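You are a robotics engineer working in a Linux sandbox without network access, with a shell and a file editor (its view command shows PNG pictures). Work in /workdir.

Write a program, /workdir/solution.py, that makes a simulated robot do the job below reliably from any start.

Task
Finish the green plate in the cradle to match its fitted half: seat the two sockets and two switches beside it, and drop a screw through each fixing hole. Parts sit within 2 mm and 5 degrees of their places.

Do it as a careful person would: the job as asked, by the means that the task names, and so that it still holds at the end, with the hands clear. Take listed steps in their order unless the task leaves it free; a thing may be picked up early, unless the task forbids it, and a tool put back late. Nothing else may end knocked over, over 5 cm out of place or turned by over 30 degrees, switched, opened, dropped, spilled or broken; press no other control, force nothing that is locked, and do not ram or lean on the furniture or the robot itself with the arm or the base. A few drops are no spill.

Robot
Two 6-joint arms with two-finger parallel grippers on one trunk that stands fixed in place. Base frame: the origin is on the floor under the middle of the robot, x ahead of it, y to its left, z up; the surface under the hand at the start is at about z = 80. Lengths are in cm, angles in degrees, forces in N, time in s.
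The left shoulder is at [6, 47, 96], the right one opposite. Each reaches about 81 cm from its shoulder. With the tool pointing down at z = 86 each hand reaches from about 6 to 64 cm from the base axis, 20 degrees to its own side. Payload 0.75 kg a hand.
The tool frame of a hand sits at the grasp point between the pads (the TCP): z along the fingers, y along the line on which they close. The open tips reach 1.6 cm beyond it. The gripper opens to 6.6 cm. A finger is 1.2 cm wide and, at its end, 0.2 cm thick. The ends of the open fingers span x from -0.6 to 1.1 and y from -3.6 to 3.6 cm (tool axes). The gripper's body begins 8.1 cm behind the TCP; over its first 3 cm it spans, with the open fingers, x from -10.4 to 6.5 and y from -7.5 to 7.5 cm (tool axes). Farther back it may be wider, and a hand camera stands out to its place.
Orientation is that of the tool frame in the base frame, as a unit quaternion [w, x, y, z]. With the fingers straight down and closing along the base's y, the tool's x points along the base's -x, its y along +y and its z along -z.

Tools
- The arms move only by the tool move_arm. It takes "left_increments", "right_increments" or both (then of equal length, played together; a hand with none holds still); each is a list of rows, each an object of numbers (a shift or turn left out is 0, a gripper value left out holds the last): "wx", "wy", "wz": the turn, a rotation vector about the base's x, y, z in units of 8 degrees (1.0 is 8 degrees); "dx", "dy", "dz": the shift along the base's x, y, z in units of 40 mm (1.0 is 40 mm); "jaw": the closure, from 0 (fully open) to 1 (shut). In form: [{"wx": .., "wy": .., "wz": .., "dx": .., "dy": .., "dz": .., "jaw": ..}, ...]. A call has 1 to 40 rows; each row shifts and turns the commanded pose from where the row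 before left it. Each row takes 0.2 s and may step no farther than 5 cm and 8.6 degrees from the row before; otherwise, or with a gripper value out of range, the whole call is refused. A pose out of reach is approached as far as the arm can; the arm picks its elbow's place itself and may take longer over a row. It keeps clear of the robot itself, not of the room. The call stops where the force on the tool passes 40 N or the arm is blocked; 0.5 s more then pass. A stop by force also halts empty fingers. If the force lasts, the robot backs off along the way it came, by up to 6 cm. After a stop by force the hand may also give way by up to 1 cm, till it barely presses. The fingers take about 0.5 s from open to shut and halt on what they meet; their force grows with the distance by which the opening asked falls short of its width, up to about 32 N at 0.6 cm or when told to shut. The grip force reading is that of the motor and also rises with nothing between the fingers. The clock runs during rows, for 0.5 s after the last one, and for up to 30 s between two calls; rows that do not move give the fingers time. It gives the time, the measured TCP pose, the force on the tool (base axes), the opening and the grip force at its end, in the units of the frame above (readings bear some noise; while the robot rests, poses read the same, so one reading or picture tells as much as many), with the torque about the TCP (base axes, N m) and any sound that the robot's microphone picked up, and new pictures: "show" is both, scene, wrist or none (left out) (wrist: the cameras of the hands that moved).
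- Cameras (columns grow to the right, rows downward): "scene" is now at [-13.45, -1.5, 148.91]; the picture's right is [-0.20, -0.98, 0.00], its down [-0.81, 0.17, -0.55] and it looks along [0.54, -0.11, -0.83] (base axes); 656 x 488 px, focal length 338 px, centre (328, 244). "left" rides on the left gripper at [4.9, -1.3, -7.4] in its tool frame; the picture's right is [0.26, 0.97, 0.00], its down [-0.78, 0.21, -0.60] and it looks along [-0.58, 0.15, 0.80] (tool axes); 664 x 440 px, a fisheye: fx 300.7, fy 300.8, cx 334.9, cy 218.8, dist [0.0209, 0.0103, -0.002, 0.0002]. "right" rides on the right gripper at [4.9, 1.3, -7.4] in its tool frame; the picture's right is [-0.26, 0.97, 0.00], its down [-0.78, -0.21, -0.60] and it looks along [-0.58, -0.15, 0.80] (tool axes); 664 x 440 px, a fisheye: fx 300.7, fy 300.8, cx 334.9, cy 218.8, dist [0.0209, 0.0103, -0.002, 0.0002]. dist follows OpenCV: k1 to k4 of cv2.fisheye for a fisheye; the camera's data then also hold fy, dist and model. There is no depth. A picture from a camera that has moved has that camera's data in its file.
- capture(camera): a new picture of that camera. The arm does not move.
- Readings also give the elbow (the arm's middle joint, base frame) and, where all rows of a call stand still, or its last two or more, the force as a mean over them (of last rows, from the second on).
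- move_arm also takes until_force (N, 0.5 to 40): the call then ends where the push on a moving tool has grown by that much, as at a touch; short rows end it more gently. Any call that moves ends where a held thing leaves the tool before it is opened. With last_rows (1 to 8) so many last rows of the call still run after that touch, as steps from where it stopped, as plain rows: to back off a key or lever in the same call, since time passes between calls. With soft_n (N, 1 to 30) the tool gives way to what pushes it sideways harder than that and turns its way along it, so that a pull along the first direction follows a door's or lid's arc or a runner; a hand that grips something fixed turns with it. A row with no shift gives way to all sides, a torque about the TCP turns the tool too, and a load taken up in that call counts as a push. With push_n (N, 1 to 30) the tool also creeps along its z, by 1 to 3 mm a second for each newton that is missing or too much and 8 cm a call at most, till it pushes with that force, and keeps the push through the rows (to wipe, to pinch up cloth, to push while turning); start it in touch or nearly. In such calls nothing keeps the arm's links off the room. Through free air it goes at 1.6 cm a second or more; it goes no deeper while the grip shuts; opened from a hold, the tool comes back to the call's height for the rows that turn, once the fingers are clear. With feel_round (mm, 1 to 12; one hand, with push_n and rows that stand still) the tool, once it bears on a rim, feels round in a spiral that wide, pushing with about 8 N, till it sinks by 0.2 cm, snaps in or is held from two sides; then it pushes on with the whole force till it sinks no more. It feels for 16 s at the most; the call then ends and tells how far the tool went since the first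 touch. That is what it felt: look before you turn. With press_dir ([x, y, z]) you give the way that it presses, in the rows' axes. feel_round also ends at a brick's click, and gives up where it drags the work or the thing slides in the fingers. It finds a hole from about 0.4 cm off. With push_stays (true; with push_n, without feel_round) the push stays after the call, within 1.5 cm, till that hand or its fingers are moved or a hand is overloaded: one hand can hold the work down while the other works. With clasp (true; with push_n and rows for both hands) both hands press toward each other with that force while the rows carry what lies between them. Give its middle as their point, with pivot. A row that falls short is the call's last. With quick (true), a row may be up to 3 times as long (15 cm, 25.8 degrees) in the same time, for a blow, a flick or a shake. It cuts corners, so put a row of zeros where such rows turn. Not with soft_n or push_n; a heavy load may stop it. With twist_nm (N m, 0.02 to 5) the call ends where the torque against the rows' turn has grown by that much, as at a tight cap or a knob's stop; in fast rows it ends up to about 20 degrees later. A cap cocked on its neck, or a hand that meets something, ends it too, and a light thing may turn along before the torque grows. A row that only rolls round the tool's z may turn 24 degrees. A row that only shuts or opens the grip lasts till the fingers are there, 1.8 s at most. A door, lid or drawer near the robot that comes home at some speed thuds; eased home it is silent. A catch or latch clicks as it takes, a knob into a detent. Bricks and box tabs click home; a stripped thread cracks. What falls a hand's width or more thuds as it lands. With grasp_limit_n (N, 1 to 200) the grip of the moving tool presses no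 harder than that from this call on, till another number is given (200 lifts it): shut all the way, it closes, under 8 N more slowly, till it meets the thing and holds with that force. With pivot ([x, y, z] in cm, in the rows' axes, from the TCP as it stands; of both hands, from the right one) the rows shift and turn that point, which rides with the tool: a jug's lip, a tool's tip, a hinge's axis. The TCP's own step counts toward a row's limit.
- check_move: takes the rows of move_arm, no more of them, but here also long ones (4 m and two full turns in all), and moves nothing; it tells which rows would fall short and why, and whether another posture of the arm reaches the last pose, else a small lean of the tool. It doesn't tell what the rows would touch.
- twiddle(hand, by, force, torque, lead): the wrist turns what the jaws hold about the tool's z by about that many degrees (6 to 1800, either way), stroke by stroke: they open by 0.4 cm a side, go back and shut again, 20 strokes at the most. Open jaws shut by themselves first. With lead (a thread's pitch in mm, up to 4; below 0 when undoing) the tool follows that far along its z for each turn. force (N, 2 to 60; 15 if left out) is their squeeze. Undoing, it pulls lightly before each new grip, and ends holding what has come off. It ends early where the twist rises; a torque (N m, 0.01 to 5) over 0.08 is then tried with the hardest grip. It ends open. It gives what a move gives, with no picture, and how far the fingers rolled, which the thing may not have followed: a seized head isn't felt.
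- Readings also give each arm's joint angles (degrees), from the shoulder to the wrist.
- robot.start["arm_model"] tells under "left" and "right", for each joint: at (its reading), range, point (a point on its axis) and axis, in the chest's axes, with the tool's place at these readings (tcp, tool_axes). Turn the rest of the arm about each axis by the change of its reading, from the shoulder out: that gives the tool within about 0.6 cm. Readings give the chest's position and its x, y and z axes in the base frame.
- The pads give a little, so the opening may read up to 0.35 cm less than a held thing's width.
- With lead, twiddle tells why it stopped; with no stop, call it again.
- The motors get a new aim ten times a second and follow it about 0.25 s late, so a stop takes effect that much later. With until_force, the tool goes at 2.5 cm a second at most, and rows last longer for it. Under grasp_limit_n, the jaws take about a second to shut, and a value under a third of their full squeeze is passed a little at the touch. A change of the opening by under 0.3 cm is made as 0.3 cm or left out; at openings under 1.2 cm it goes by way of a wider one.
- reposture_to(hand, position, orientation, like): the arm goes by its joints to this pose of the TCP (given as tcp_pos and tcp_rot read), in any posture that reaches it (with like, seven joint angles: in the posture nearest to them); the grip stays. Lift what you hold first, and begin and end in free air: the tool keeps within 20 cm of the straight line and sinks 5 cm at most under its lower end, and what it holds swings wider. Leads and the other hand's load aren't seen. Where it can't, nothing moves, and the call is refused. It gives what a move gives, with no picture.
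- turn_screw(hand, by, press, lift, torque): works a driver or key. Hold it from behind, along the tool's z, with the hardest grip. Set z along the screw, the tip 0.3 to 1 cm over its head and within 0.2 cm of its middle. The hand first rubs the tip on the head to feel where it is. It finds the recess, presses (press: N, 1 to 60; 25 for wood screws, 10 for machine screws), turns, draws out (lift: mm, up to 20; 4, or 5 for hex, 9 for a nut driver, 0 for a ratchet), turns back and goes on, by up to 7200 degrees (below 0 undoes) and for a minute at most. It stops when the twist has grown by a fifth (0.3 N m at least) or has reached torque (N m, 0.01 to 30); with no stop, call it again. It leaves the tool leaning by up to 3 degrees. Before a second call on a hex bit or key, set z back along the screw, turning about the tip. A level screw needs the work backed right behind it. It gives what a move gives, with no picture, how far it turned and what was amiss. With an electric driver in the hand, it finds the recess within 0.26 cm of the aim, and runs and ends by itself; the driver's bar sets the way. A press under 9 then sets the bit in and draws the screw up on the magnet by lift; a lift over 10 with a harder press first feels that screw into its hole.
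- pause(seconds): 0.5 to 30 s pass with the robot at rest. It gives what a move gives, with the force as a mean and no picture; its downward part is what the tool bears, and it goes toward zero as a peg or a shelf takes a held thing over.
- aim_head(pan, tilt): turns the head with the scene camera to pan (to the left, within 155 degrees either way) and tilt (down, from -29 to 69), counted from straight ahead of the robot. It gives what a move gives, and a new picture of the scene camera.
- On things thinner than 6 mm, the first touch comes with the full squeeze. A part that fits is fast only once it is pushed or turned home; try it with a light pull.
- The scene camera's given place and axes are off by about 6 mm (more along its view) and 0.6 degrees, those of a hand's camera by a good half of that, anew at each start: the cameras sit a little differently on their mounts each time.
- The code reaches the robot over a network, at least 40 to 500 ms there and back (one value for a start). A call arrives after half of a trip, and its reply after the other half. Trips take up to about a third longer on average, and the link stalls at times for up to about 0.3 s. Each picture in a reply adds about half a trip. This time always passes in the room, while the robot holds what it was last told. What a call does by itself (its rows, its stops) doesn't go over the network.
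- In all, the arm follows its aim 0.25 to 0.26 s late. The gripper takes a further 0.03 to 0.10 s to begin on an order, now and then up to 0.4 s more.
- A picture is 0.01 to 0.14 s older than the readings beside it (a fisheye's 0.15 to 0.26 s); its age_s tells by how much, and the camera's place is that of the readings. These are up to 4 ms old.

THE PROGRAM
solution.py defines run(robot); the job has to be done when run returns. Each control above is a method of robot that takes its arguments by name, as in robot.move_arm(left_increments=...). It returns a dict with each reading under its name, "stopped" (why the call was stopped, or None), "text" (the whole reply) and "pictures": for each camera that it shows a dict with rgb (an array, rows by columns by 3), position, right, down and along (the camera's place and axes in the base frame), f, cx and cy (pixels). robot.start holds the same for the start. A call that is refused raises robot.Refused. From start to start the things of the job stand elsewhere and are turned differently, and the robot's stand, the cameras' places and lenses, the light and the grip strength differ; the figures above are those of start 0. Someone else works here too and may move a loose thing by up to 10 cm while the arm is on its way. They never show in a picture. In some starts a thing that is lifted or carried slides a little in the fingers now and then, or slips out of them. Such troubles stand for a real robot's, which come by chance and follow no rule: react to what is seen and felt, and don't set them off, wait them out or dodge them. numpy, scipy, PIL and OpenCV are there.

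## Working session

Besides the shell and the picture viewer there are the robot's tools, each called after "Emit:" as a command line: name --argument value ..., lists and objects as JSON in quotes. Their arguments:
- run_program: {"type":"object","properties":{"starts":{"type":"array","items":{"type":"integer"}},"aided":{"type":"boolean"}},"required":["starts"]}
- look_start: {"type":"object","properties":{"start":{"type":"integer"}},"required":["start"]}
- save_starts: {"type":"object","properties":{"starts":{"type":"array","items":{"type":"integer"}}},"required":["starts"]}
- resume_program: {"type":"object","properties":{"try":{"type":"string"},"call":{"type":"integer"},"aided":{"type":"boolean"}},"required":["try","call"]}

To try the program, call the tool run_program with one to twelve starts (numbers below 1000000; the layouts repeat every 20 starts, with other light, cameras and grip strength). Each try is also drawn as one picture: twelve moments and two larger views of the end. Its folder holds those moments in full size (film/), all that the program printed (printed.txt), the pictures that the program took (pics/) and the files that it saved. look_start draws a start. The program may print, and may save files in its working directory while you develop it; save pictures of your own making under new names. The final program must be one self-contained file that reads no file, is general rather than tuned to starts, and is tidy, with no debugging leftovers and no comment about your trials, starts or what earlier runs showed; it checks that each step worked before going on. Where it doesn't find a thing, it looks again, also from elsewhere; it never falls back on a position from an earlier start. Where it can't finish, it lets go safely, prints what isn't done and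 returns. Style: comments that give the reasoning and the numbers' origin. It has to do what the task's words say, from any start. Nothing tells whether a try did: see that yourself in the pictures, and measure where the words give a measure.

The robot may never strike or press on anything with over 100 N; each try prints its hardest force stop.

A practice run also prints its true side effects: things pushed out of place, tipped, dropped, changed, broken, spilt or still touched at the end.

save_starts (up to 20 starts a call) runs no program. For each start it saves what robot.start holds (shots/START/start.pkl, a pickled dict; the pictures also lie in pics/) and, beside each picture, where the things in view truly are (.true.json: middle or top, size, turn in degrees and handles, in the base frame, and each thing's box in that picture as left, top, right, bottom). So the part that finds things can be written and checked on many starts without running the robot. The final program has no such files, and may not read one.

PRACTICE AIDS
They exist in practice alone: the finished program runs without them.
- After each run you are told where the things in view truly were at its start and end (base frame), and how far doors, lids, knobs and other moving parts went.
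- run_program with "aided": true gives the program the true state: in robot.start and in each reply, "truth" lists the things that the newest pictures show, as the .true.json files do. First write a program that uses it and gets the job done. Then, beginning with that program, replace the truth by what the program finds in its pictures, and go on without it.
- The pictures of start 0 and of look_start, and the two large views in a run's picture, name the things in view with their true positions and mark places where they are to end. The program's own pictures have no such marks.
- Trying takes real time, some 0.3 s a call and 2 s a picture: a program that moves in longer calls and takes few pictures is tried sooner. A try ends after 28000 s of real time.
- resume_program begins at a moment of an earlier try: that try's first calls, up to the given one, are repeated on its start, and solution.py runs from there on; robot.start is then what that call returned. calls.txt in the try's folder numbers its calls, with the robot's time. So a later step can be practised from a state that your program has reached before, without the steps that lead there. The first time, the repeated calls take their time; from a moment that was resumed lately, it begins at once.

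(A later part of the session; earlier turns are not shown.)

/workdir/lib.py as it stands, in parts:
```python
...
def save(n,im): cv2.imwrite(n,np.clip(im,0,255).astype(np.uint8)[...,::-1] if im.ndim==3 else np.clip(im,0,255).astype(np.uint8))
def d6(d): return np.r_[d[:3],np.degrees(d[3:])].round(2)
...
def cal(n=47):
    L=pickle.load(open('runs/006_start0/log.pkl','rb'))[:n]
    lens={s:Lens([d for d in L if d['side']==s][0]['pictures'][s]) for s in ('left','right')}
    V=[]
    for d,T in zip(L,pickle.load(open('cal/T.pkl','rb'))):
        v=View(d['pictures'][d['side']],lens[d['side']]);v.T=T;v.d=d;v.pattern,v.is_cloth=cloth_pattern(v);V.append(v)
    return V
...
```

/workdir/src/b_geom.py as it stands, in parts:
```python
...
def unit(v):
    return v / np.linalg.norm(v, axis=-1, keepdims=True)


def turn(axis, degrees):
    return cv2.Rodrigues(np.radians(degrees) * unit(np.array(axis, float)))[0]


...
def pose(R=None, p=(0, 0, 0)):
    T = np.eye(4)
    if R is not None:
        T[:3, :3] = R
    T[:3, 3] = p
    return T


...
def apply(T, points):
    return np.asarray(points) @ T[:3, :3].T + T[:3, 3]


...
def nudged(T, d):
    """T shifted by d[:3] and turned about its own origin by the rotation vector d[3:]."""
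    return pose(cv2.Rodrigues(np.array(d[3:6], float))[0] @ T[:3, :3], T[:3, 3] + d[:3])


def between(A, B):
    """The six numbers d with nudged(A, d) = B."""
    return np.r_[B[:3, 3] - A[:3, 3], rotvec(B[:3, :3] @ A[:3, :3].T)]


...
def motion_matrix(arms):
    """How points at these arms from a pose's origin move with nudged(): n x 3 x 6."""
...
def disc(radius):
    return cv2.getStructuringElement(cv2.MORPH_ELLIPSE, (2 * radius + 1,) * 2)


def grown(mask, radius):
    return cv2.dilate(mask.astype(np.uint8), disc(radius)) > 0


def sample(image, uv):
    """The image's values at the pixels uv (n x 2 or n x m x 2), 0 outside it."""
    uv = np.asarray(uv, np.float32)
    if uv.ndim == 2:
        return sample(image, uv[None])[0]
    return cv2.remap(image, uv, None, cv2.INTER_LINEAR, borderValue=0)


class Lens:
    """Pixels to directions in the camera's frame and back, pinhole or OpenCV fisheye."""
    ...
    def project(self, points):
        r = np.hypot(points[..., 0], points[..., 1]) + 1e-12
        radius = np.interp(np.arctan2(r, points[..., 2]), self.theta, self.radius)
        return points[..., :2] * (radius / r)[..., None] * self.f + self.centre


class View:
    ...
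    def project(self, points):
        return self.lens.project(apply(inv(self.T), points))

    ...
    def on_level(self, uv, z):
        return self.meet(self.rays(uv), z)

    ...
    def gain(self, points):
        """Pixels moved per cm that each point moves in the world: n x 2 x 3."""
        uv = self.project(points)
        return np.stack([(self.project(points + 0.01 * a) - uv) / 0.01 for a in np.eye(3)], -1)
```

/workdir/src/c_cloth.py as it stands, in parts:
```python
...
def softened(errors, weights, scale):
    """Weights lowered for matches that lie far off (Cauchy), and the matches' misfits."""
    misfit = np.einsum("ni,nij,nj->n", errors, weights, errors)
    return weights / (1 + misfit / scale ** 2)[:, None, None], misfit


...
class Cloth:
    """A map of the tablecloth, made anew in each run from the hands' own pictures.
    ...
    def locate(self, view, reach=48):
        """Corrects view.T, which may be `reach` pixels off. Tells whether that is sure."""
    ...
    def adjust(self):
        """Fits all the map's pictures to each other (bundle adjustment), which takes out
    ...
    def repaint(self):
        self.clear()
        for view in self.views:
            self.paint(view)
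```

View /workdir/m.png

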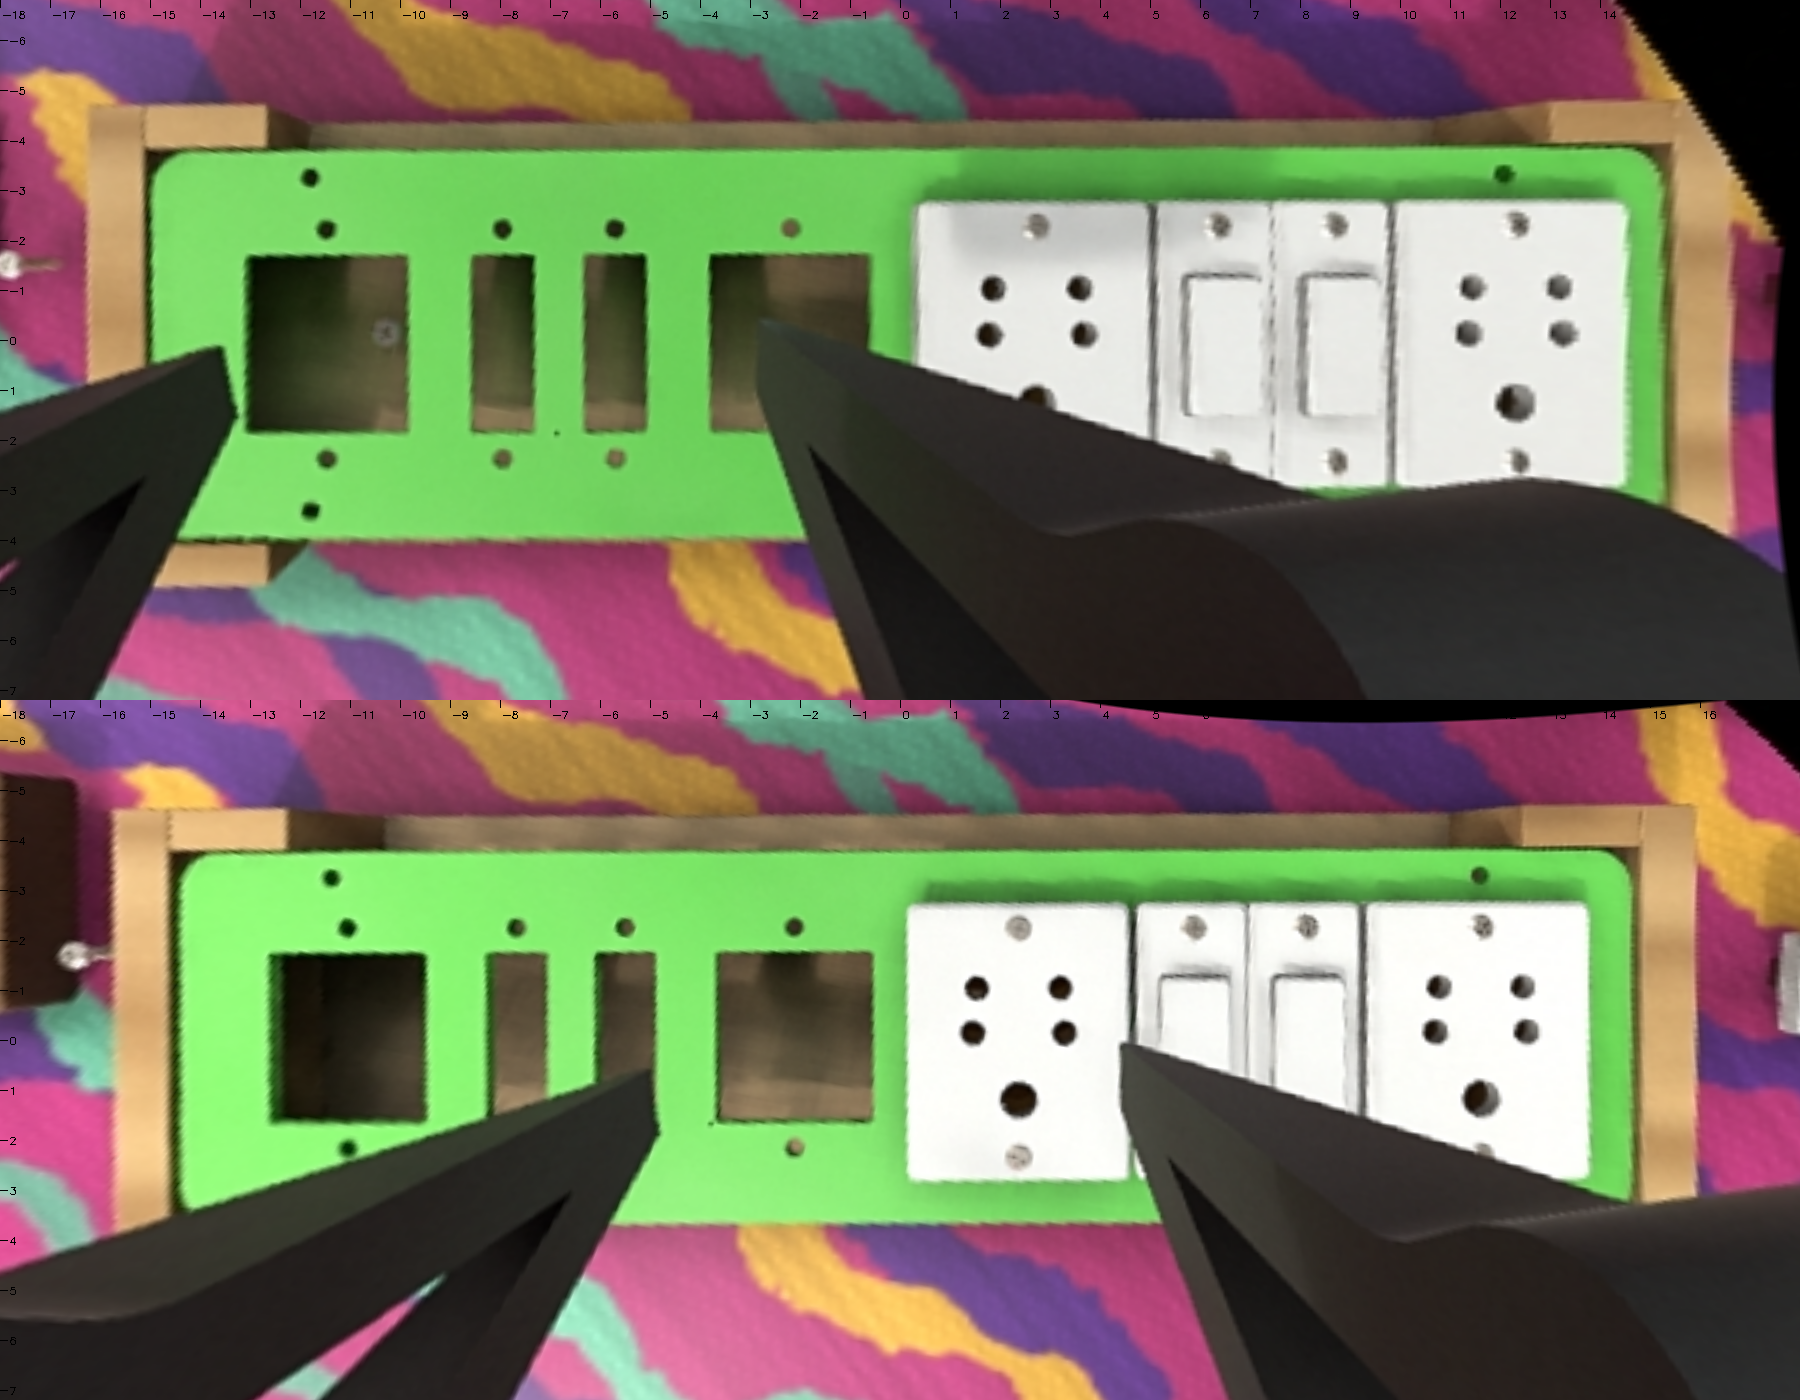

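```bash
cd /workdir; cat >> lib.py <<'E'
def tiles(items,cols,size=400,out='m.png'):
    T=[]
    for it in items:
        im,(u,v),r=it[:3]
        M=np.array([[2*r/size,0,u-r+r/size],[0,2*r/size,v-r+r/size]])
        t=cv2.warpAffine(np.asarray(im,np.float32),M,(size,size),flags=cv2.INTER_CUBIC|cv2.WARP_INVERSE_MAP)
        if t.ndim==2: t=np.dstack([t]*3)
        t=np.ascontiguousarray(np.clip(t,0,255).astype(np.uint8))
        if len(it)>3: cv2.putText(t,str(it[3]),(3,14),0,.5,(0,0,0),3);cv2.putText(t,str(it[3]),(3,14),0,.5,(255,255,0))
        for pts,col in zip(it[4:],[(255,0,0),(0,0,255),(0,255,255)]):
            for p in np.reshape(pts,(-1,2)):
                q=(p-[u-r,v-r])*size/(2*r)-.5
                if np.abs(q).max()<5000: cv2.circle(t,(int(q[0]*16),int(q[1]*16)),20,col,-1,cv2.LINE_AA,4)
        T.append(t)
    while len(T)%cols: T.append(T[0]*0)
    save(out,np.vstack([np.hstack(T[i:i+cols]) for i in range(0,len(T),cols)]))
E
cat > t.py <<'E'
from lib import *
I=lambda i: cv2.imread(f'cal/{i}.png')[...,::-1]
B=lambda i: 255*(I(i)/255)**.6
tiles([(I(12),(335,130),75),(I(18),(88,108),25),(I(18),(460,122),25),(I(21),(335,140),25),(B(42),(310,170),75),(B(45),(345,165),60),(I(41),(315,170),80),(I(36),(315,170),80),(B(45),(150,140),55),(B(47),(310,185),40),(B(31),(330,175),30),(I(18),(385,135),35)],4,440)
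E
python3 t.py
```

```text
(no output)
```

View /workdir/m.png

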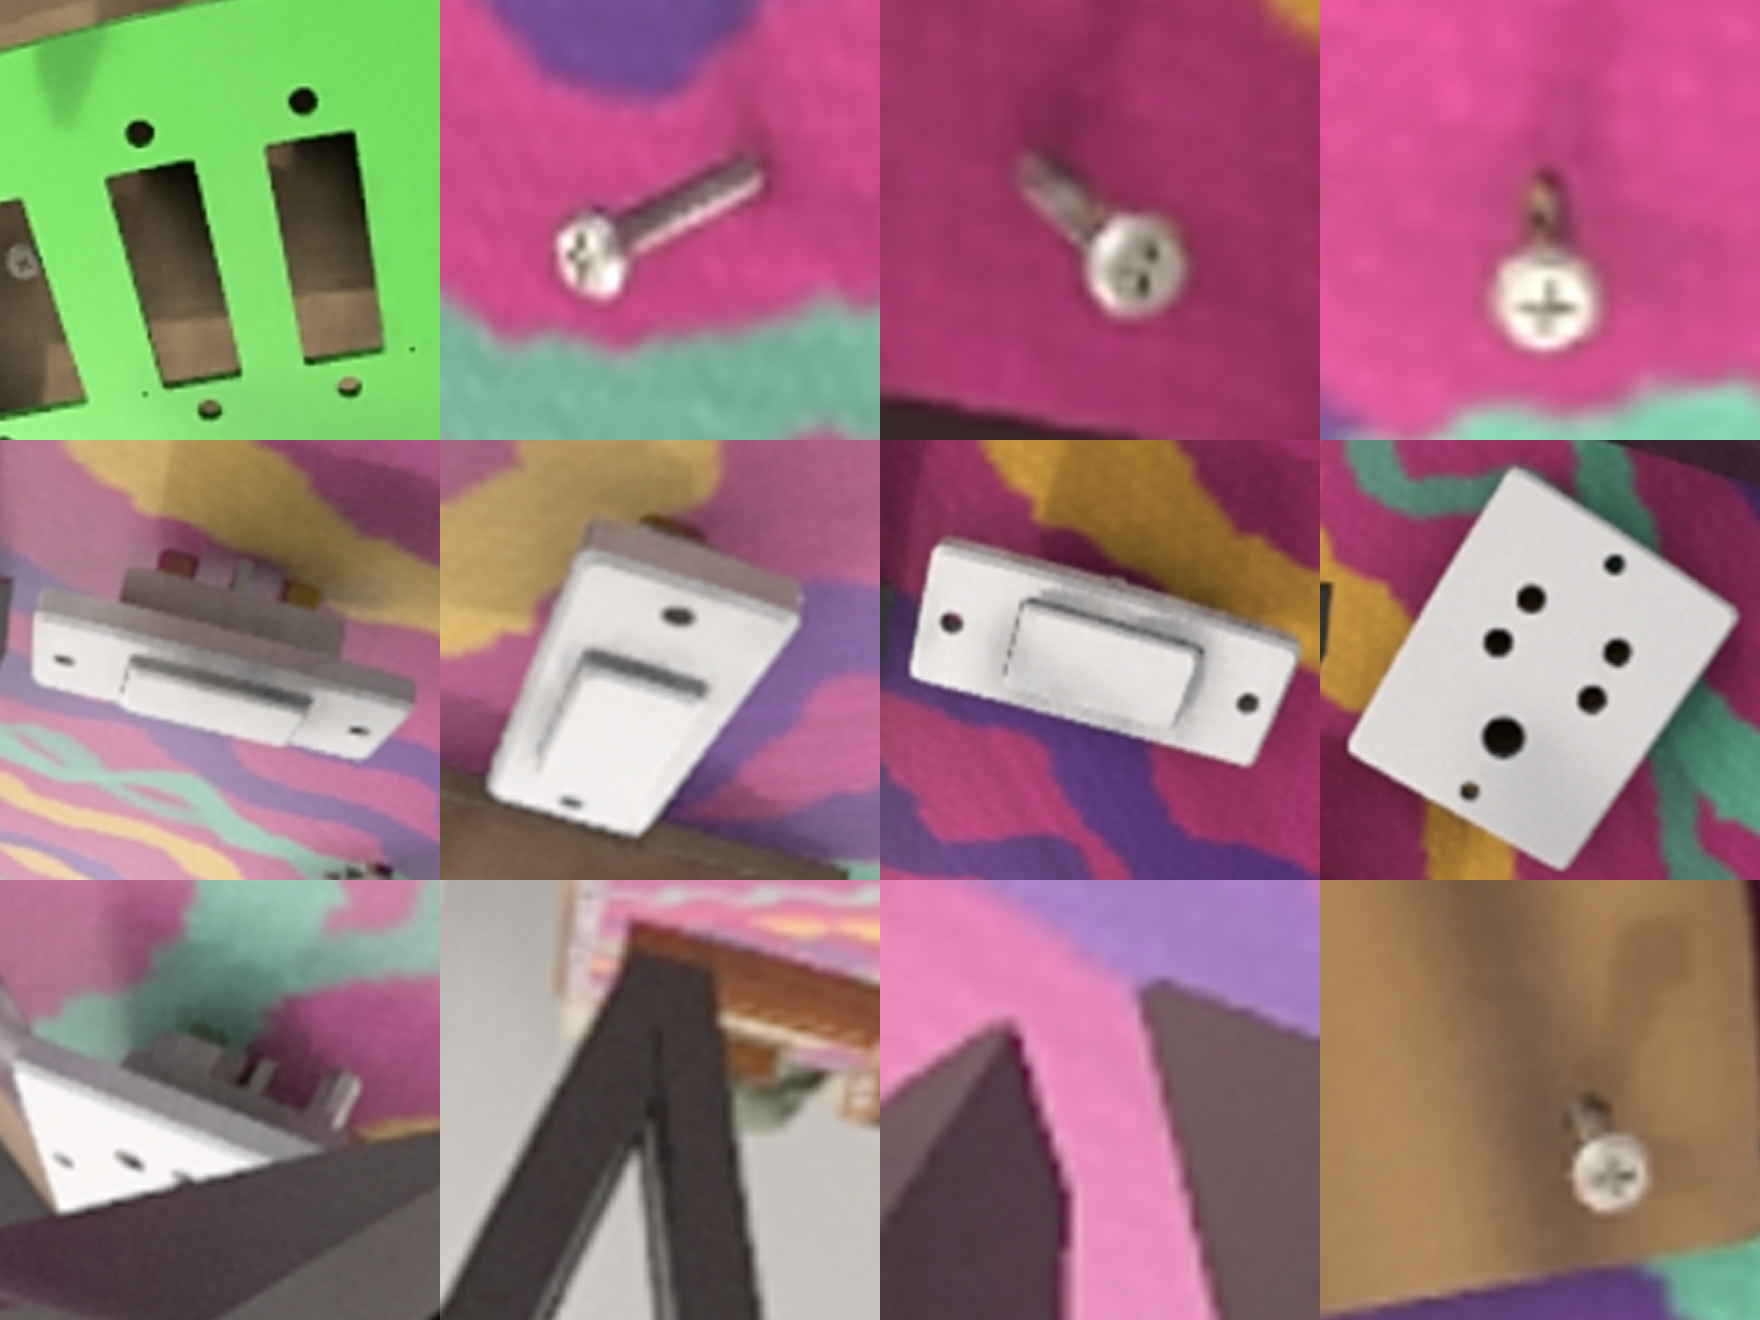

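```bash
cd /workdir; cat > src/d_edges.py <<'E'


# ---------------------------------------------------------------- fitting outlines
# An outline is an array n x 3 x 3: for each of n points its place, its tangent and
# the direction in which the picture gets darker across it.

def segment(a, b, darker, spacing, trim=0.0):
    a, b = np.array(a, float), np.array(b, float)
    length, along = np.linalg.norm(b - a), unit(b - a)
    steps = np.linspace(trim, length - trim, max(2, int(length / spacing)))
    return np.array([[a + s * along, along, darker] for s in steps])


def rectangle(centre, length, width, spacing, trim, sign=1):
    """A level rectangle, bright inside (sign 1) or dark inside (sign -1)."""
    x, y = X * length / 2, Y * width / 2
    return np.concatenate([segment(centre + u - v, centre + u + v, sign * unit(u), spacing, trim)
                           for u, v in ((x, y), (-x, y), (y, x), (-y, x))])


def hole(centre, diameter, count=12):
    out = [turn(Z, 360 * k / count) @ X for k in range(count)]
    return np.array([[centre + o * diameter / 2, np.cross(Z, o), -o] for o in out])


def placed(T, outline):
    outline = outline @ T[:3, :3].T
    outline[:, 0] += T[:3, 3]
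    return outline


def find_edges(view, image, outline, reach, contrast, free=None):
    """Seeks each point's edge within `reach` pixels across it.

    Gives the edge's pixel, the direction of the search, whether the point could be seen
    (`free` marks such pixels) and whether an edge was there.
    """
    points = outline[:, 0]
    uv = view.project(points)
    along = unit(view.project(points + 0.01 * outline[:, 1]) - uv + 1e-12)
    across = np.c_[-along[:, 1], along[:, 0]]
    across *= np.sign(((view.project(points + 0.01 * outline[:, 2]) - uv) * across).sum(1))[:, None]
    steps = np.arange(-reach - 1, reach + 1.01, 0.5)
    lines = uv[:, None] + steps[None, :, None] * across[:, None]
    profile = sample(image, lines)
    fall = (profile[:, :-4] + profile[:, 1:-3] - profile[:, 3:-1] - profile[:, 4:]) / 3
    steps = steps[2:-2]
    free = np.ones(image.shape, np.float32) if free is None else free
    clear = sample(free, lines)[:, 2:-2] > 0.99
    best = np.argmax(fall * clear * (1 - 0.3 * (steps / reach) ** 2), 1)
    k, rows = np.clip(best, 1, len(steps) - 2), np.arange(len(uv))
    a, b, c = fall[rows, k - 1], fall[rows, k], fall[rows, k + 1]
    offset = steps[k] + 0.25 * np.clip((c - a) / np.maximum(2 * b - a - c, 1e-9), -1, 1)
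    seen = clear[:, len(steps) // 2]
    found = seen & (best == k) & (b > contrast) & clear[rows, k - 1] & clear[rows, k + 1]
    return uv + offset[:, None] * across, across, seen, found


def fit_outlines(T, sightings, prior, reaches, guess=None):
    """Moves the pose T till its outlines lie on the pictures' edges.

    sightings(T) lists (view, image, outline, contrast, free). `prior` is the 6 x 6 weight
    that ties T to the guess. Gives the pose, the share of the visible points that lie
    within a pixel of an edge, and the number of those.
    """
    guess = T if guess is None else guess
    for reach in reaches:
        matches, visible = [], 0
        for view, image, outline, contrast, free in sightings(T):
            uv, across, seen, found = find_edges(view, image, placed(T, outline), reach, contrast, free)
            matches.append((view, outline[found, 0], uv[found], across[found]))
            visible += seen.sum()
        for scale in (reach / 2, reach / 4, reach / 6):
            errors, J = [], []
            for view, model, uv, across in matches:
                points = apply(T, model)
                errors.append(((uv - view.project(points)) * across).sum(1))
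                J.append((across[:, None] @ view.gain(points) @ motion_matrix(points - T[:3, 3]))[:, 0])
            errors, J = np.concatenate(errors), np.concatenate(J)
            JW = J.T / (1 + (errors / max(scale, 0.5)) ** 2)
            T = nudged(T, np.linalg.solve(JW @ J + prior, JW @ errors + prior @ between(T, guess)))
    on_edge = int((np.abs(errors) < 1).sum())
    return T, on_edge / max(visible, 1), on_edge


def stiffness(shift, degrees):
    """The prior of a pose that is known to these amounts (each one number or three)."""
    return np.diag(np.r_[np.ones(3) * shift, np.radians(np.ones(3) * degrees)] ** -2.0)


def box_mask(view, T, low, high):
    """The pixels that a box with these corners in the frame T covers."""
    back = inv(T) @ view.T
    rays = (view.lens.all_rays @ back[:3, :3].T).astype(np.float32) + 1e-9
    a, b = np.float32(low - back[:3, 3]) / rays, np.float32(high - back[:3, 3]) / rays
    enter, leave = cv2.split(np.minimum(a, b)), cv2.split(np.maximum(a, b))
    return np.minimum.reduce(leave) > np.maximum(np.maximum.reduce(enter), 0)
E
cat > t.py <<'E'
from lib import *
from scipy.optimize import least_squares
V=cal()
P=pose(None,[37.8,-10,82.6])
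for v in V:
    v.is_cloth*=~grown(box_mask(v,P,np.array([-5.2,-16.6,-2.6]),np.array([5.2,16.6,.5]))|box_mask(v,P,np.array([-5.7,-31.9,-2.6]),np.array([-.3,-21,-.5])),3)
C=Cloth();C.views=[V[i] for i in list(range(27))+[33,34,35,36,39,40,43]]
for v in C.views: v.read=v.T.copy()
C.adjust()
# intrinsics: alternate with the poses is slow, so solve jointly by Schur on numeric columns
views=C.views;n=len(views)
def setl(x):
    for s,k in (('right',0),('left',5)):
        v=[v for v in views if v.d['side']==s][0];p=dict(v.d['pictures'][s]);p['rgb']=p['rgb'][:2,:2]
        p['f']+=x[k];p['fy']+=x[k]+x[k+1];p['cx']+=x[k+2];p['cy']+=x[k+3];p['dist']=p['dist']+[x[k+4]*.01,0,0,0]
        l=Lens(p);v.lens.f,v.lens.centre,v.lens.radius=l.f,l.centre,l.radius
def res(): return [uv-views[i].project(views[j].on_level(u2,80)) for i,j,uv,u2,w in C.pairs]
x=np.zeros(10)
for it in range(5):
    cols=[]
    for k in range(10):
        setl(x+.01*np.eye(10)[k]);cols.append(res())
    setl(x);r0=res();print(np.median(np.abs(np.concatenate(r0))),x)
    H=np.zeros((6*n+10,)*2);g=np.zeros(6*n+10)
    for i,v in enumerate(views):
        o=np.arange(6*i,6*i+6);H[o,o]=[10,10,10,100,100,100];g[o]=H[o,o]*between(v.T,v.read)
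    for m,(i,j,uv,u2,w) in enumerate(C.pairs):
        a,b=views[i],views[j];pts=b.on_level(u2,80);G=a.gain(pts);ray=pts-b.eye;sl=np.eye(3)-(ray/ray[:,2:])[:,:,None]*Z
        J=np.concatenate([-G@motion_matrix(pts-a.eye),G@sl@motion_matrix(ray),np.stack([(r0[m]-c[m])/.01 for c in cols],-1)],2)
        JW=J.transpose(0,2,1)@softened(r0[m],w,1.5)[0];ix=np.r_[6*i:6*i+6,6*j:6*j+6,6*n:6*n+10]
        H[np.ix_(ix,ix)]+=(JW@J).sum(0);g[ix]+=(JW@r0[m][...,None]).sum(0)[:,0]
    d=np.linalg.solve(H,g);x+=d[-10:]
    for v,mv in zip(views,d[:-10].reshape(-1,6)): v.T=nudged(v.T,mv)
print(np.sqrt(np.diag(np.linalg.inv(H))[-10:]))
E
time python3 t.py
```

```text
0.19185323073226357 [0. 0. 0. 0. 0. 0. 0. 0. 0. 0.]
0.18636169881726516 [ 0.38  -0.207 -0.156  0.362 -0.067  1.133  0.145 -0.002  0.473 -0.214]
0.1862371467888977 [ 0.441 -0.241 -0.169  0.422 -0.077  1.275  0.17   0.009  0.555 -0.243]
0.18648173972621862 [ 0.452 -0.247 -0.169  0.433 -0.079  1.296  0.174  0.012  0.57  -0.247]
0.18651718367345893 [ 0.454 -0.248 -0.169  0.435 -0.08   1.3    0.175  0.013  0.573 -0.248]
[0.116 0.032 0.095 0.08  0.019 0.33  0.102 0.248 0.202 0.058]
real	0m19.131s
user	0m18.457s
sys	0m0.580s
```

```bash
cd /workdir; cat >> lib.py <<'E'
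from scipy.optimize import least_squares
def fitpar(model,x,views,reaches=(5,3,2,2),f=.4):
    """model(x,view)-> list of (image,world outline,contrast,free)"""
    x=np.array(x,float)
    for r in reaches:
        M=[[find_edges(v,im,o,r,c,fr) for im,o,c,fr in model(x,v)] for v in views]
        def res(x):
            return np.concatenate([((m[0]-v.project(o[:,0]))*m[1]).sum(1)[m[3]] for v,Ms in zip(views,M) for m,(im,o,c,fr) in zip(Ms,model(x,v))])
        s=least_squares(res,x,loss='cauchy',f_scale=f,max_nfev=10);x=s.x
    print('n',len(s.fun),'med',np.median(np.abs(s.fun)))
    return x
E
cat > t.py <<'E'
from lib import *
V=cal()
P=pose(None,[37.8,-10,82.6])
for v in V:
    v.is_cloth*=~grown(box_mask(v,P,np.array([-5.2,-16.6,-2.6]),np.array([5.2,16.6,.5]))|box_mask(v,P,np.array([-5.7,-31.9,-2.6]),np.array([-.3,-21,-.5])),3)
    r,g,b=cv2.split(v.rgb);v.g=g;v.green=g-np.maximum(r,b)*.5-r*.5;v.low=np.minimum(np.minimum(r,g),b)
    v.free=(~grown(cv2.morphologyEx((v.rgb.max(2)<75).astype(np.uint8),cv2.MORPH_OPEN,disc(9)),4)).astype(np.float32)
C=Cloth();C.views=[V[i] for i in [0,1,2,3,4,5,33,34,35]]
for v in C.views: v.read=v.T.copy()
C.adjust();C.repaint()
for v in V: C.locate(v,10)
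pickle.dump([v.T for v in V],open('cal/T.pkl','wb'))
def plate(x,v):
    T=pose(turn(Z,x[3]),x[:3]);ys=x[4:8]
    o=[rectangle(Y*y,x[8],w,.3,.15,-1) if 0 else np.concatenate([segment(Y*y+u-t*.8,Y*y+u+t*.8,-unit(u),np.linalg.norm(t)/3.2) for u,t in ((X*x[8]/2,Y*w/2),(-X*x[8]/2,Y*w/2),(Y*w/2,X*x[8]/2),(-Y*w/2,X*x[8]/2))]) for y,w in zip(ys,x[[9,10,10,9]])]
    o+=[hole(np.array([s*x[11],y,0]),x[12],8) for y in ys for s in (1,-1)]+[hole(np.array([s*x[13],t*x[14],0]),x[12],8) for s in (1,-1) for t in (1,-1)]
    O=R0.copy();O[:,0]*=[x[15]/7.8,x[16]/30.3,1]
    return [(v.g,placed(T,np.concatenate(o)),12,None),(v.green,placed(T,O),12,None)]
R0=rectangle(0*X,7.8,30.3,.5,1)
x=fitpar(plate,[37.8,-10,82.6,0,-2.3,-5.75,-8.05,-11.5,3.6,3.25,1.3,2.3,.4,3.35,11.85,7.8,30.3],V[6:16],(5,2))
print(x)
T0=pose(turn(Z,x[3]),x[:3]);x0=x.copy();x0[:4]=0
for i in list(range(3))+list(range(6,16)):
    v=V[i];T,sh,n=fit_outlines(T0,lambda T:[(v,*m) for m in plate(x0,v)],stiffness(1,5),(3,2));print(i,between(T0,T)[:3],d6(between(T0,T))[3:],round(sh,2),n)
def part(x,v,sock):
    T=pose(turn(Z,x[3]),x[:3]);O=R1.copy();O[:,0]*=[x[4]/5.6,x[5]/4.5,1]
    O=placed(T,O);k=id(v),sock
    if k not in NEAR: NEAR[k]=((v.eye-O[:,0])*O[:,2]).sum(1)>0
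    o=[hole(s*X*x[6],x[7]) for s in (1,-1)]
    if sock: o+=[hole(X*x[8],x[9])]+[hole(np.array([x[a],s*x[a+1],0]),x[14]) for a in (10,12) for s in (1,-1)]
    return [(v.low,np.concatenate([O[~NEAR[k]],placed(T,np.concatenate(o))]),12,v.free)]
R1=rectangle(0*X,5.6,4.5,.3,.6);NEAR={}
print(fitpar(lambda x,v:part(x,v,1),[27,9.4,82.1,-18,5.6,4.5,2.3,.36,1.2,.75,0,.95,-1,.85,.5],[V[i] for i in (33,35,36,37)],(8,4,2,2)))
print(fitpar(lambda x,v:part(x,v,0),[37,12.4,82.1,88,5.6,2.2,2.3,.36],[V[i] for i in (33,35,39,40,41)],(8,4,2,2)))
NEAR={}
print(fitpar(lambda x,v:part(x,v,1),[37.8,-7.7,83.2,0,5.6,4.5,2.3,.56,1.2,.75,0,.95,-1,.85,.5],[V[i] for i in (6,7,8,9,12,15)],(8,4,2,2)))
E
time python3 t.py
```

```text
n 2569 med 0.16114241568567106
[ 37.818  -9.935  82.809   0.157  -2.298  -5.769  -7.998 -11.467   3.525   3.224   1.257   2.269   0.367   3.293  11.791   7.677  29.878]
0 [0.002 0.008 0.019] [-0.1  -0.25 -0.  ] 0.71 232
1 [0.006 0.005 0.013] [-0.09 -0.1   0.  ] 0.85 278
2 [-0.011 -0.005  0.009] [ 0.17 -1.01  0.04] 0.25 77
6 [0.005 0.001 0.013] [-0.04 -0.19  0.01] 0.81 263
7 [0.004 0.007 0.003] [-0.09  0.15 -0.02] 0.75 246
8 [-0.001  0.013 -0.017] [-0.06 -0.08  0.02] 0.84 269
9 [-0.003 -0.     0.001] [ 0.01 -0.05  0.01] 0.99 249
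10 [-0.006  0.004  0.017] [ 0.16 -0.02  0.01] 0.98 320
11 [ 0.001  0.013 -0.029] [-0.11  0.02 -0.  ] 0.71 231
12 [-0.031 -0.003  0.035] [0.04 0.26 0.06] 0.79 234
13 [ 0.008 -0.001 -0.014] [-0.12  0.11 -0.05] 0.97 227
14 [ 0.003 -0.005 -0.016] [-0.12  0.08  0.01] 1.0 239
15 [0.018 0.001 0.004] [-0.06  0.15 -0.01] 0.99 272
n 567 med 0.17035712177442516
[ 27.163   9.126  82.041 -17.8     5.521   4.439   2.272   0.302   1.138   0.694  -0.195   0.912  -1.084   0.83    0.448]
n 299 med 0.14977964774265384
[37.014 12.156 82.002 88.16   5.52   2.159  2.28   0.31 ]
n 649 med 0.213683861829219
[37.808 -7.646 83.308  0.031  5.481  4.351  2.274  0.5    1.138  0.714 -0.192  0.908 -1.08   0.827  0.47 ]
real	0m26.978s
user	0m29.971s
sys	0m0.814s
```

```bash
cd /workdir; cat > t.py <<'E'
from lib import *
V=cal()
if not os.path.exists('cal/scaled'):
    G=inv(pose(turn(Z,.157),[37.818,-9.935,80]))
    for v in V:
        v.T=G@v.T;v.T[:3,3]=v.T[:3,3]*1.0138+[37.8,-10,80]
    pickle.dump([v.T for v in V],open('cal/T.pkl','wb'));open('cal/scaled','w')
def tool(d,s):
    q=d[s+'_tcp_rot'];return pose(Rotation.from_quat([*q[1:],q[0]]).as_matrix(),d[s+'_tcp_pos'])
W=[V[i].T for i in range(47)]
def fing(x,v):
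    y0,zt,x0,x1,a,b,t0,k=x[:8];w=v.d[v.d['side']+'_opening'];o=[]
    for s in (1,-1):
        y=y0+s*w/2
        o.append(np.array([[[x1+b*d,y+s*(t0+k*d),zt-d],[b,s*k,-1],[0,-s,0]] for d in np.linspace(.3,3,12)]))
        if s*v.eye[1]<w/2-.5:
            o.append(np.array([[[x0-a*d,y,zt-d],[-a,0,-1],[0,s,0]] for d in np.linspace(.3,3.5,12)]))
            o.append(np.array([[[x0+(x1-x0)*d,y,zt],X,[0,s,0]] for d in np.linspace(.2,.8,6)]))
        elif s*v.eye[1]>w/2+.5: o.append(np.array([[[x1+b*d,y,zt-d],[b,0,-1],[0,s,0]] for d in np.linspace(.3,3,12)]))
    return [(v.rgb.max(2),placed(nudged(np.eye(4),[0,0,0,x[8],0,x[9]]),np.concatenate(o)),12,None)]
J=[V[i] for i in (26,27,28,29,30,31)]
for v in J: v.T=inv(tool(v.d,'right'))@v.read;print(v.eye,v.d['right_opening'])
x=fitpar(fing,[0,1.6,-.3,.4,.25,.55,.1,.15,0,0],J,(14,8,4,2));print(x)
it=[(v.rgb,(335,200),130,'',v.project(fing(x,v)[0][1][:,0])) for v in (J[0],J[3],J[5])]+[(J[5].rgb,(330,175),30,'',J[5].project(fing(x,J[5])[0][1][:,0]))]
for v,T in zip(V,W): v.T=T
S=pose(turn(Z,88),[37.05,12.4,82.05])
def box(c,l,w): return rectangle(np.array(c,float),l,w,.4,0)[:,0]
for i in (36,39,41,35):
    it.append((V[i].rgb,V[i].project(S[:3,3]),45 if i!=41 else 80,i,V[i].project(apply(S,box([0,0,0],5.6,2.2))),V[i].project(apply(S,box([0,0,.3],2.7,1.4)))))
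def scr(p): return np.concatenate([hole(np.array([*p,z]),d,8)[:,0] for z,d in ((80,.28),(81.6,.56),(81.8,.56))])
for i,p in ((18,(27.6,-41.4)),(24,(27.6,-41.4)),(12,(36.2,-28.8)),(22,(27.6,-41.4))): it.append((V[i].rgb,V[i].project(np.array([*p,81])),25,i,V[i].project(scr(p))))
tiles(it,4,440)
E
time python3 t.py
```

```text
[ 4.729  1.19  -7.384] 6.61
[ 4.746  1.161 -7.41 ] 4.99
[ 4.747  1.2   -7.387] 3.31
[ 4.759  1.209 -7.378] 2.0
[ 4.771  1.179 -7.368] 1.3
[ 4.739  1.174 -7.39 ] 0.61
n 145 med 0.3148969985798364
[-0.249  2.104 -0.614  0.328  0.078  0.614  1.031  0.888  0.01  -0.012]
real	0m21.811s
user	0m21.507s
sys	0m0.283s
```

View /workdir/m.png

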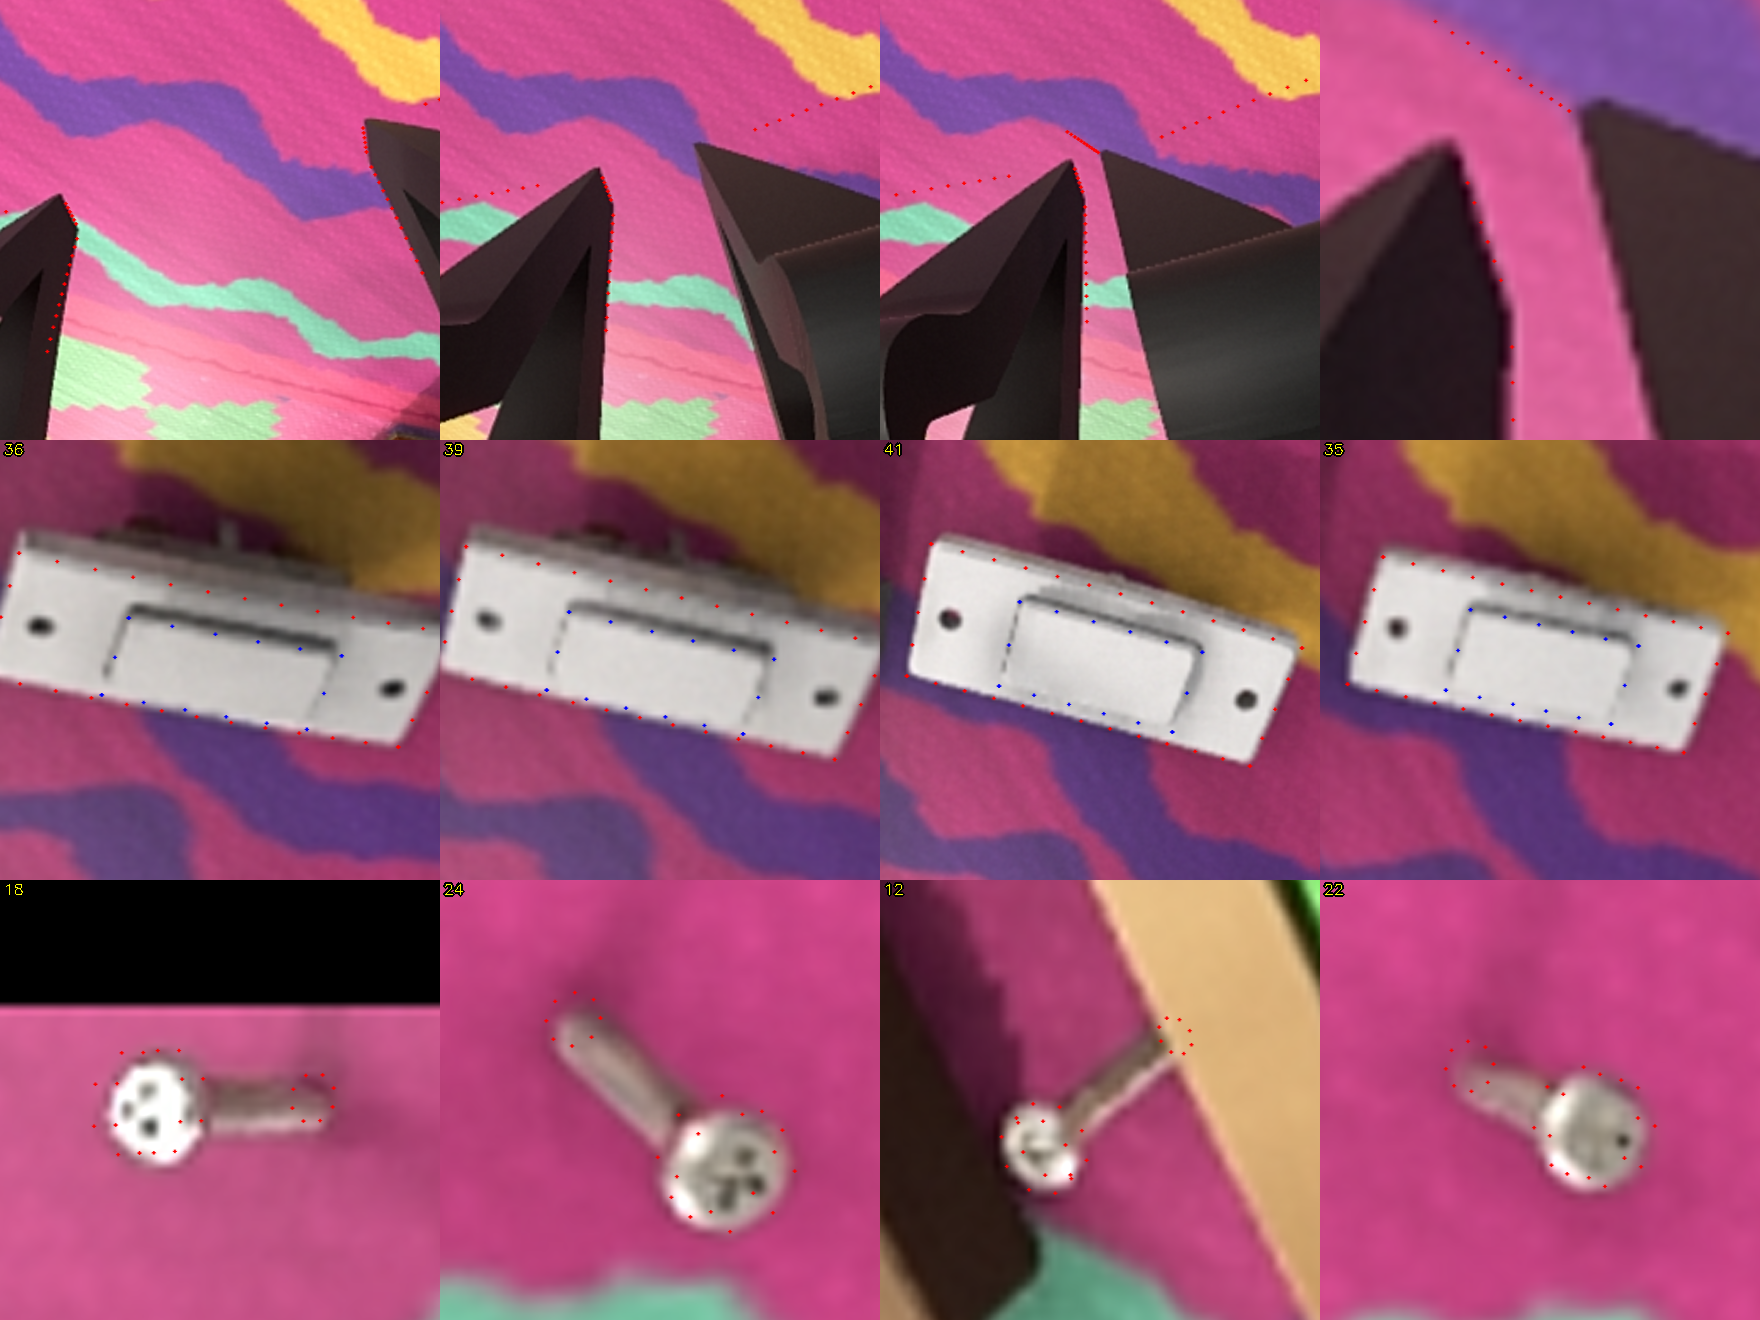

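```bash
cd /workdir; cat >> lib.py <<'E'
def tool(d,s):
    q=d[s+'_tcp_rot'];return pose(Rotation.from_quat([*q[1:],q[0]]).as_matrix(),d[s+'_tcp_pos'])
E
cat > t.py <<'E'
from lib import *
V=cal()
J=[V[i] for i in (26,27,28,29,30,31)]
Ms=[inv(tool(v.d,'right'))@v.read for v in V[:32]];M=nudged(Ms[0],np.mean([between(Ms[0],m) for m in Ms],0));print(M)
for v in J: v.T=M
v=J[0]
for a,b in (((242.5,185),(422,141)),((251.5,205),(425,168))):
    ra,rb=v.rays(a),v.rays(b);s=np.linalg.lstsq(np.c_[-ra,rb],Y*6.6,rcond=None)[0];print(v.eye+s[0]*ra,v.eye+s[1]*rb)
def onpad(uv,y): r=v.rays(uv);return v.eye+r*(y-v.eye[1])/r[1]
print(onpad((231,350),-3.5))
def fing(x,v):
    y0,zt,x0,x1,a,b,t0,k=x[:8];w=v.d[v.d['side']+'_opening']+x[10];o=[];z0=zt+x[11]
    for s in (1,-1):
        y=y0+s*w/2
        o.append(np.array([[[x1+b*d,y+s*(t0+k*d),zt-d],[b,s*k,-1],[0,-s,0]] for d in np.linspace(.2,2.3,12)]))
        if s*(v.eye[1]-y0)<w/2-.5:
            o.append(np.array([[[x0-a*d,y+s*x[12]*d,z0-d],[-a,0,-1],[0,s,0]] for d in np.linspace(.3,3.5,12)]))
            o.append(np.array([[[x0+(x1-x0)*d,y,z0+(zt-z0)*d],X,[0,s,0]] for d in np.linspace(.2,.8,6)]))
        elif s*(v.eye[1]-y0)>w/2+.5: o.append(np.array([[[x1+b*d,y+s*x[12]*d,zt-d],[b,0,-1],[0,s,0]] for d in np.linspace(.3,3,12)]))
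    return [(v.rgb.max(2),placed(nudged(np.eye(4),[0,0,0,x[8],0,x[9]]),np.concatenate(o)),12,None)]
x=fitpar(fing,[-.2,1.7,-.35,.45,.25,.55,.05,.2,0,0,0,0,0],J,(10,6,4,2),1);print(x)
it=[(v.rgb,(335,200),130,'',v.project(fing(x,v)[0][1][:,0])) for v in (J[0],J[3],J[5])]+[(J[5].rgb,(330,175),30,'',J[5].project(fing(x,J[5])[0][1][:,0]))]
tiles(it,4,440)
E
time python3 t.py
```

```text
[[-0.256 -0.776 -0.577  4.738]
 [ 0.967 -0.206 -0.152  1.181]
 [-0.    -0.597  0.802 -7.378]
 [ 0.     0.     0.     1.   ]]
[ 0.382 -3.5    1.985] [0.415 3.1   2.001]
[-0.533 -3.524  1.978] [-0.61   3.075  1.934]
[-1.691 -3.5   -3.508]Traceback (most recent call last):
  File "/workdir/t.py", line 21, in <module>
    x=fitpar(fing,[-.2,1.7,-.35,.45,.25,.55,.05,.2,0,0,0,0,0],J,(10,6,4,2),1);print(x)
  File "/workdir/lib.py", line 47, in fitpar
    s=least_squares(res,x,loss='cauchy',f_scale=f,max_nfev=10);x=s.x
    return func(*args, **kwargs)
    result = trf(vector_fun.fun, vector_fun.jac, x0, f0, J0, lb, ub, ftol, xtol,
                 gtol, max_nfev, x_scale, loss_function, tr_solver,
                 tr_options.copy(), verbose, callback=callback_wrapped)
    return trf_no_bounds(
        fun, jac, x0, f0, J0, ftol, xtol, gtol, max_nfev, x_scale,
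        loss_function, tr_solver, tr_options, verbose, callback=callback)
    f_new = fun(x_new)
    self._update_fun()
    ~~~~~~~~~~~~~~~~^^
    self.f = self.fun_wrapped(xp_copy(self.x))
             ~~~~~~~~~~~~~~~~^^^^^^^^^^^^^^^^^
    return np.atleast_1d(self.fun(x))
                         ~~~~~~~~^^^
    return self.f(x, *self.args, **self.kwargs)
           ~~~~~~^^^^^^^^^^^^^^^^^^^^^^^^^^^^^^
  File "/workdir/lib.py", line 46, in res
    return np.concatenate([((m[0]-v.project(o[:,0]))*m[1]).sum(1)[m[3]] for v,Ms in zip(views,M) for m,(im,o,c,fr) in zip(Ms,model(x,v))])
                             ~~~~^~~~~~~~~~~~~~~~~~
ValueError: operands could not be broadcast together with shapes (60,2) (42,2) 

real	0m1.637s
user	0m1.597s
sys	0m0.234s
```

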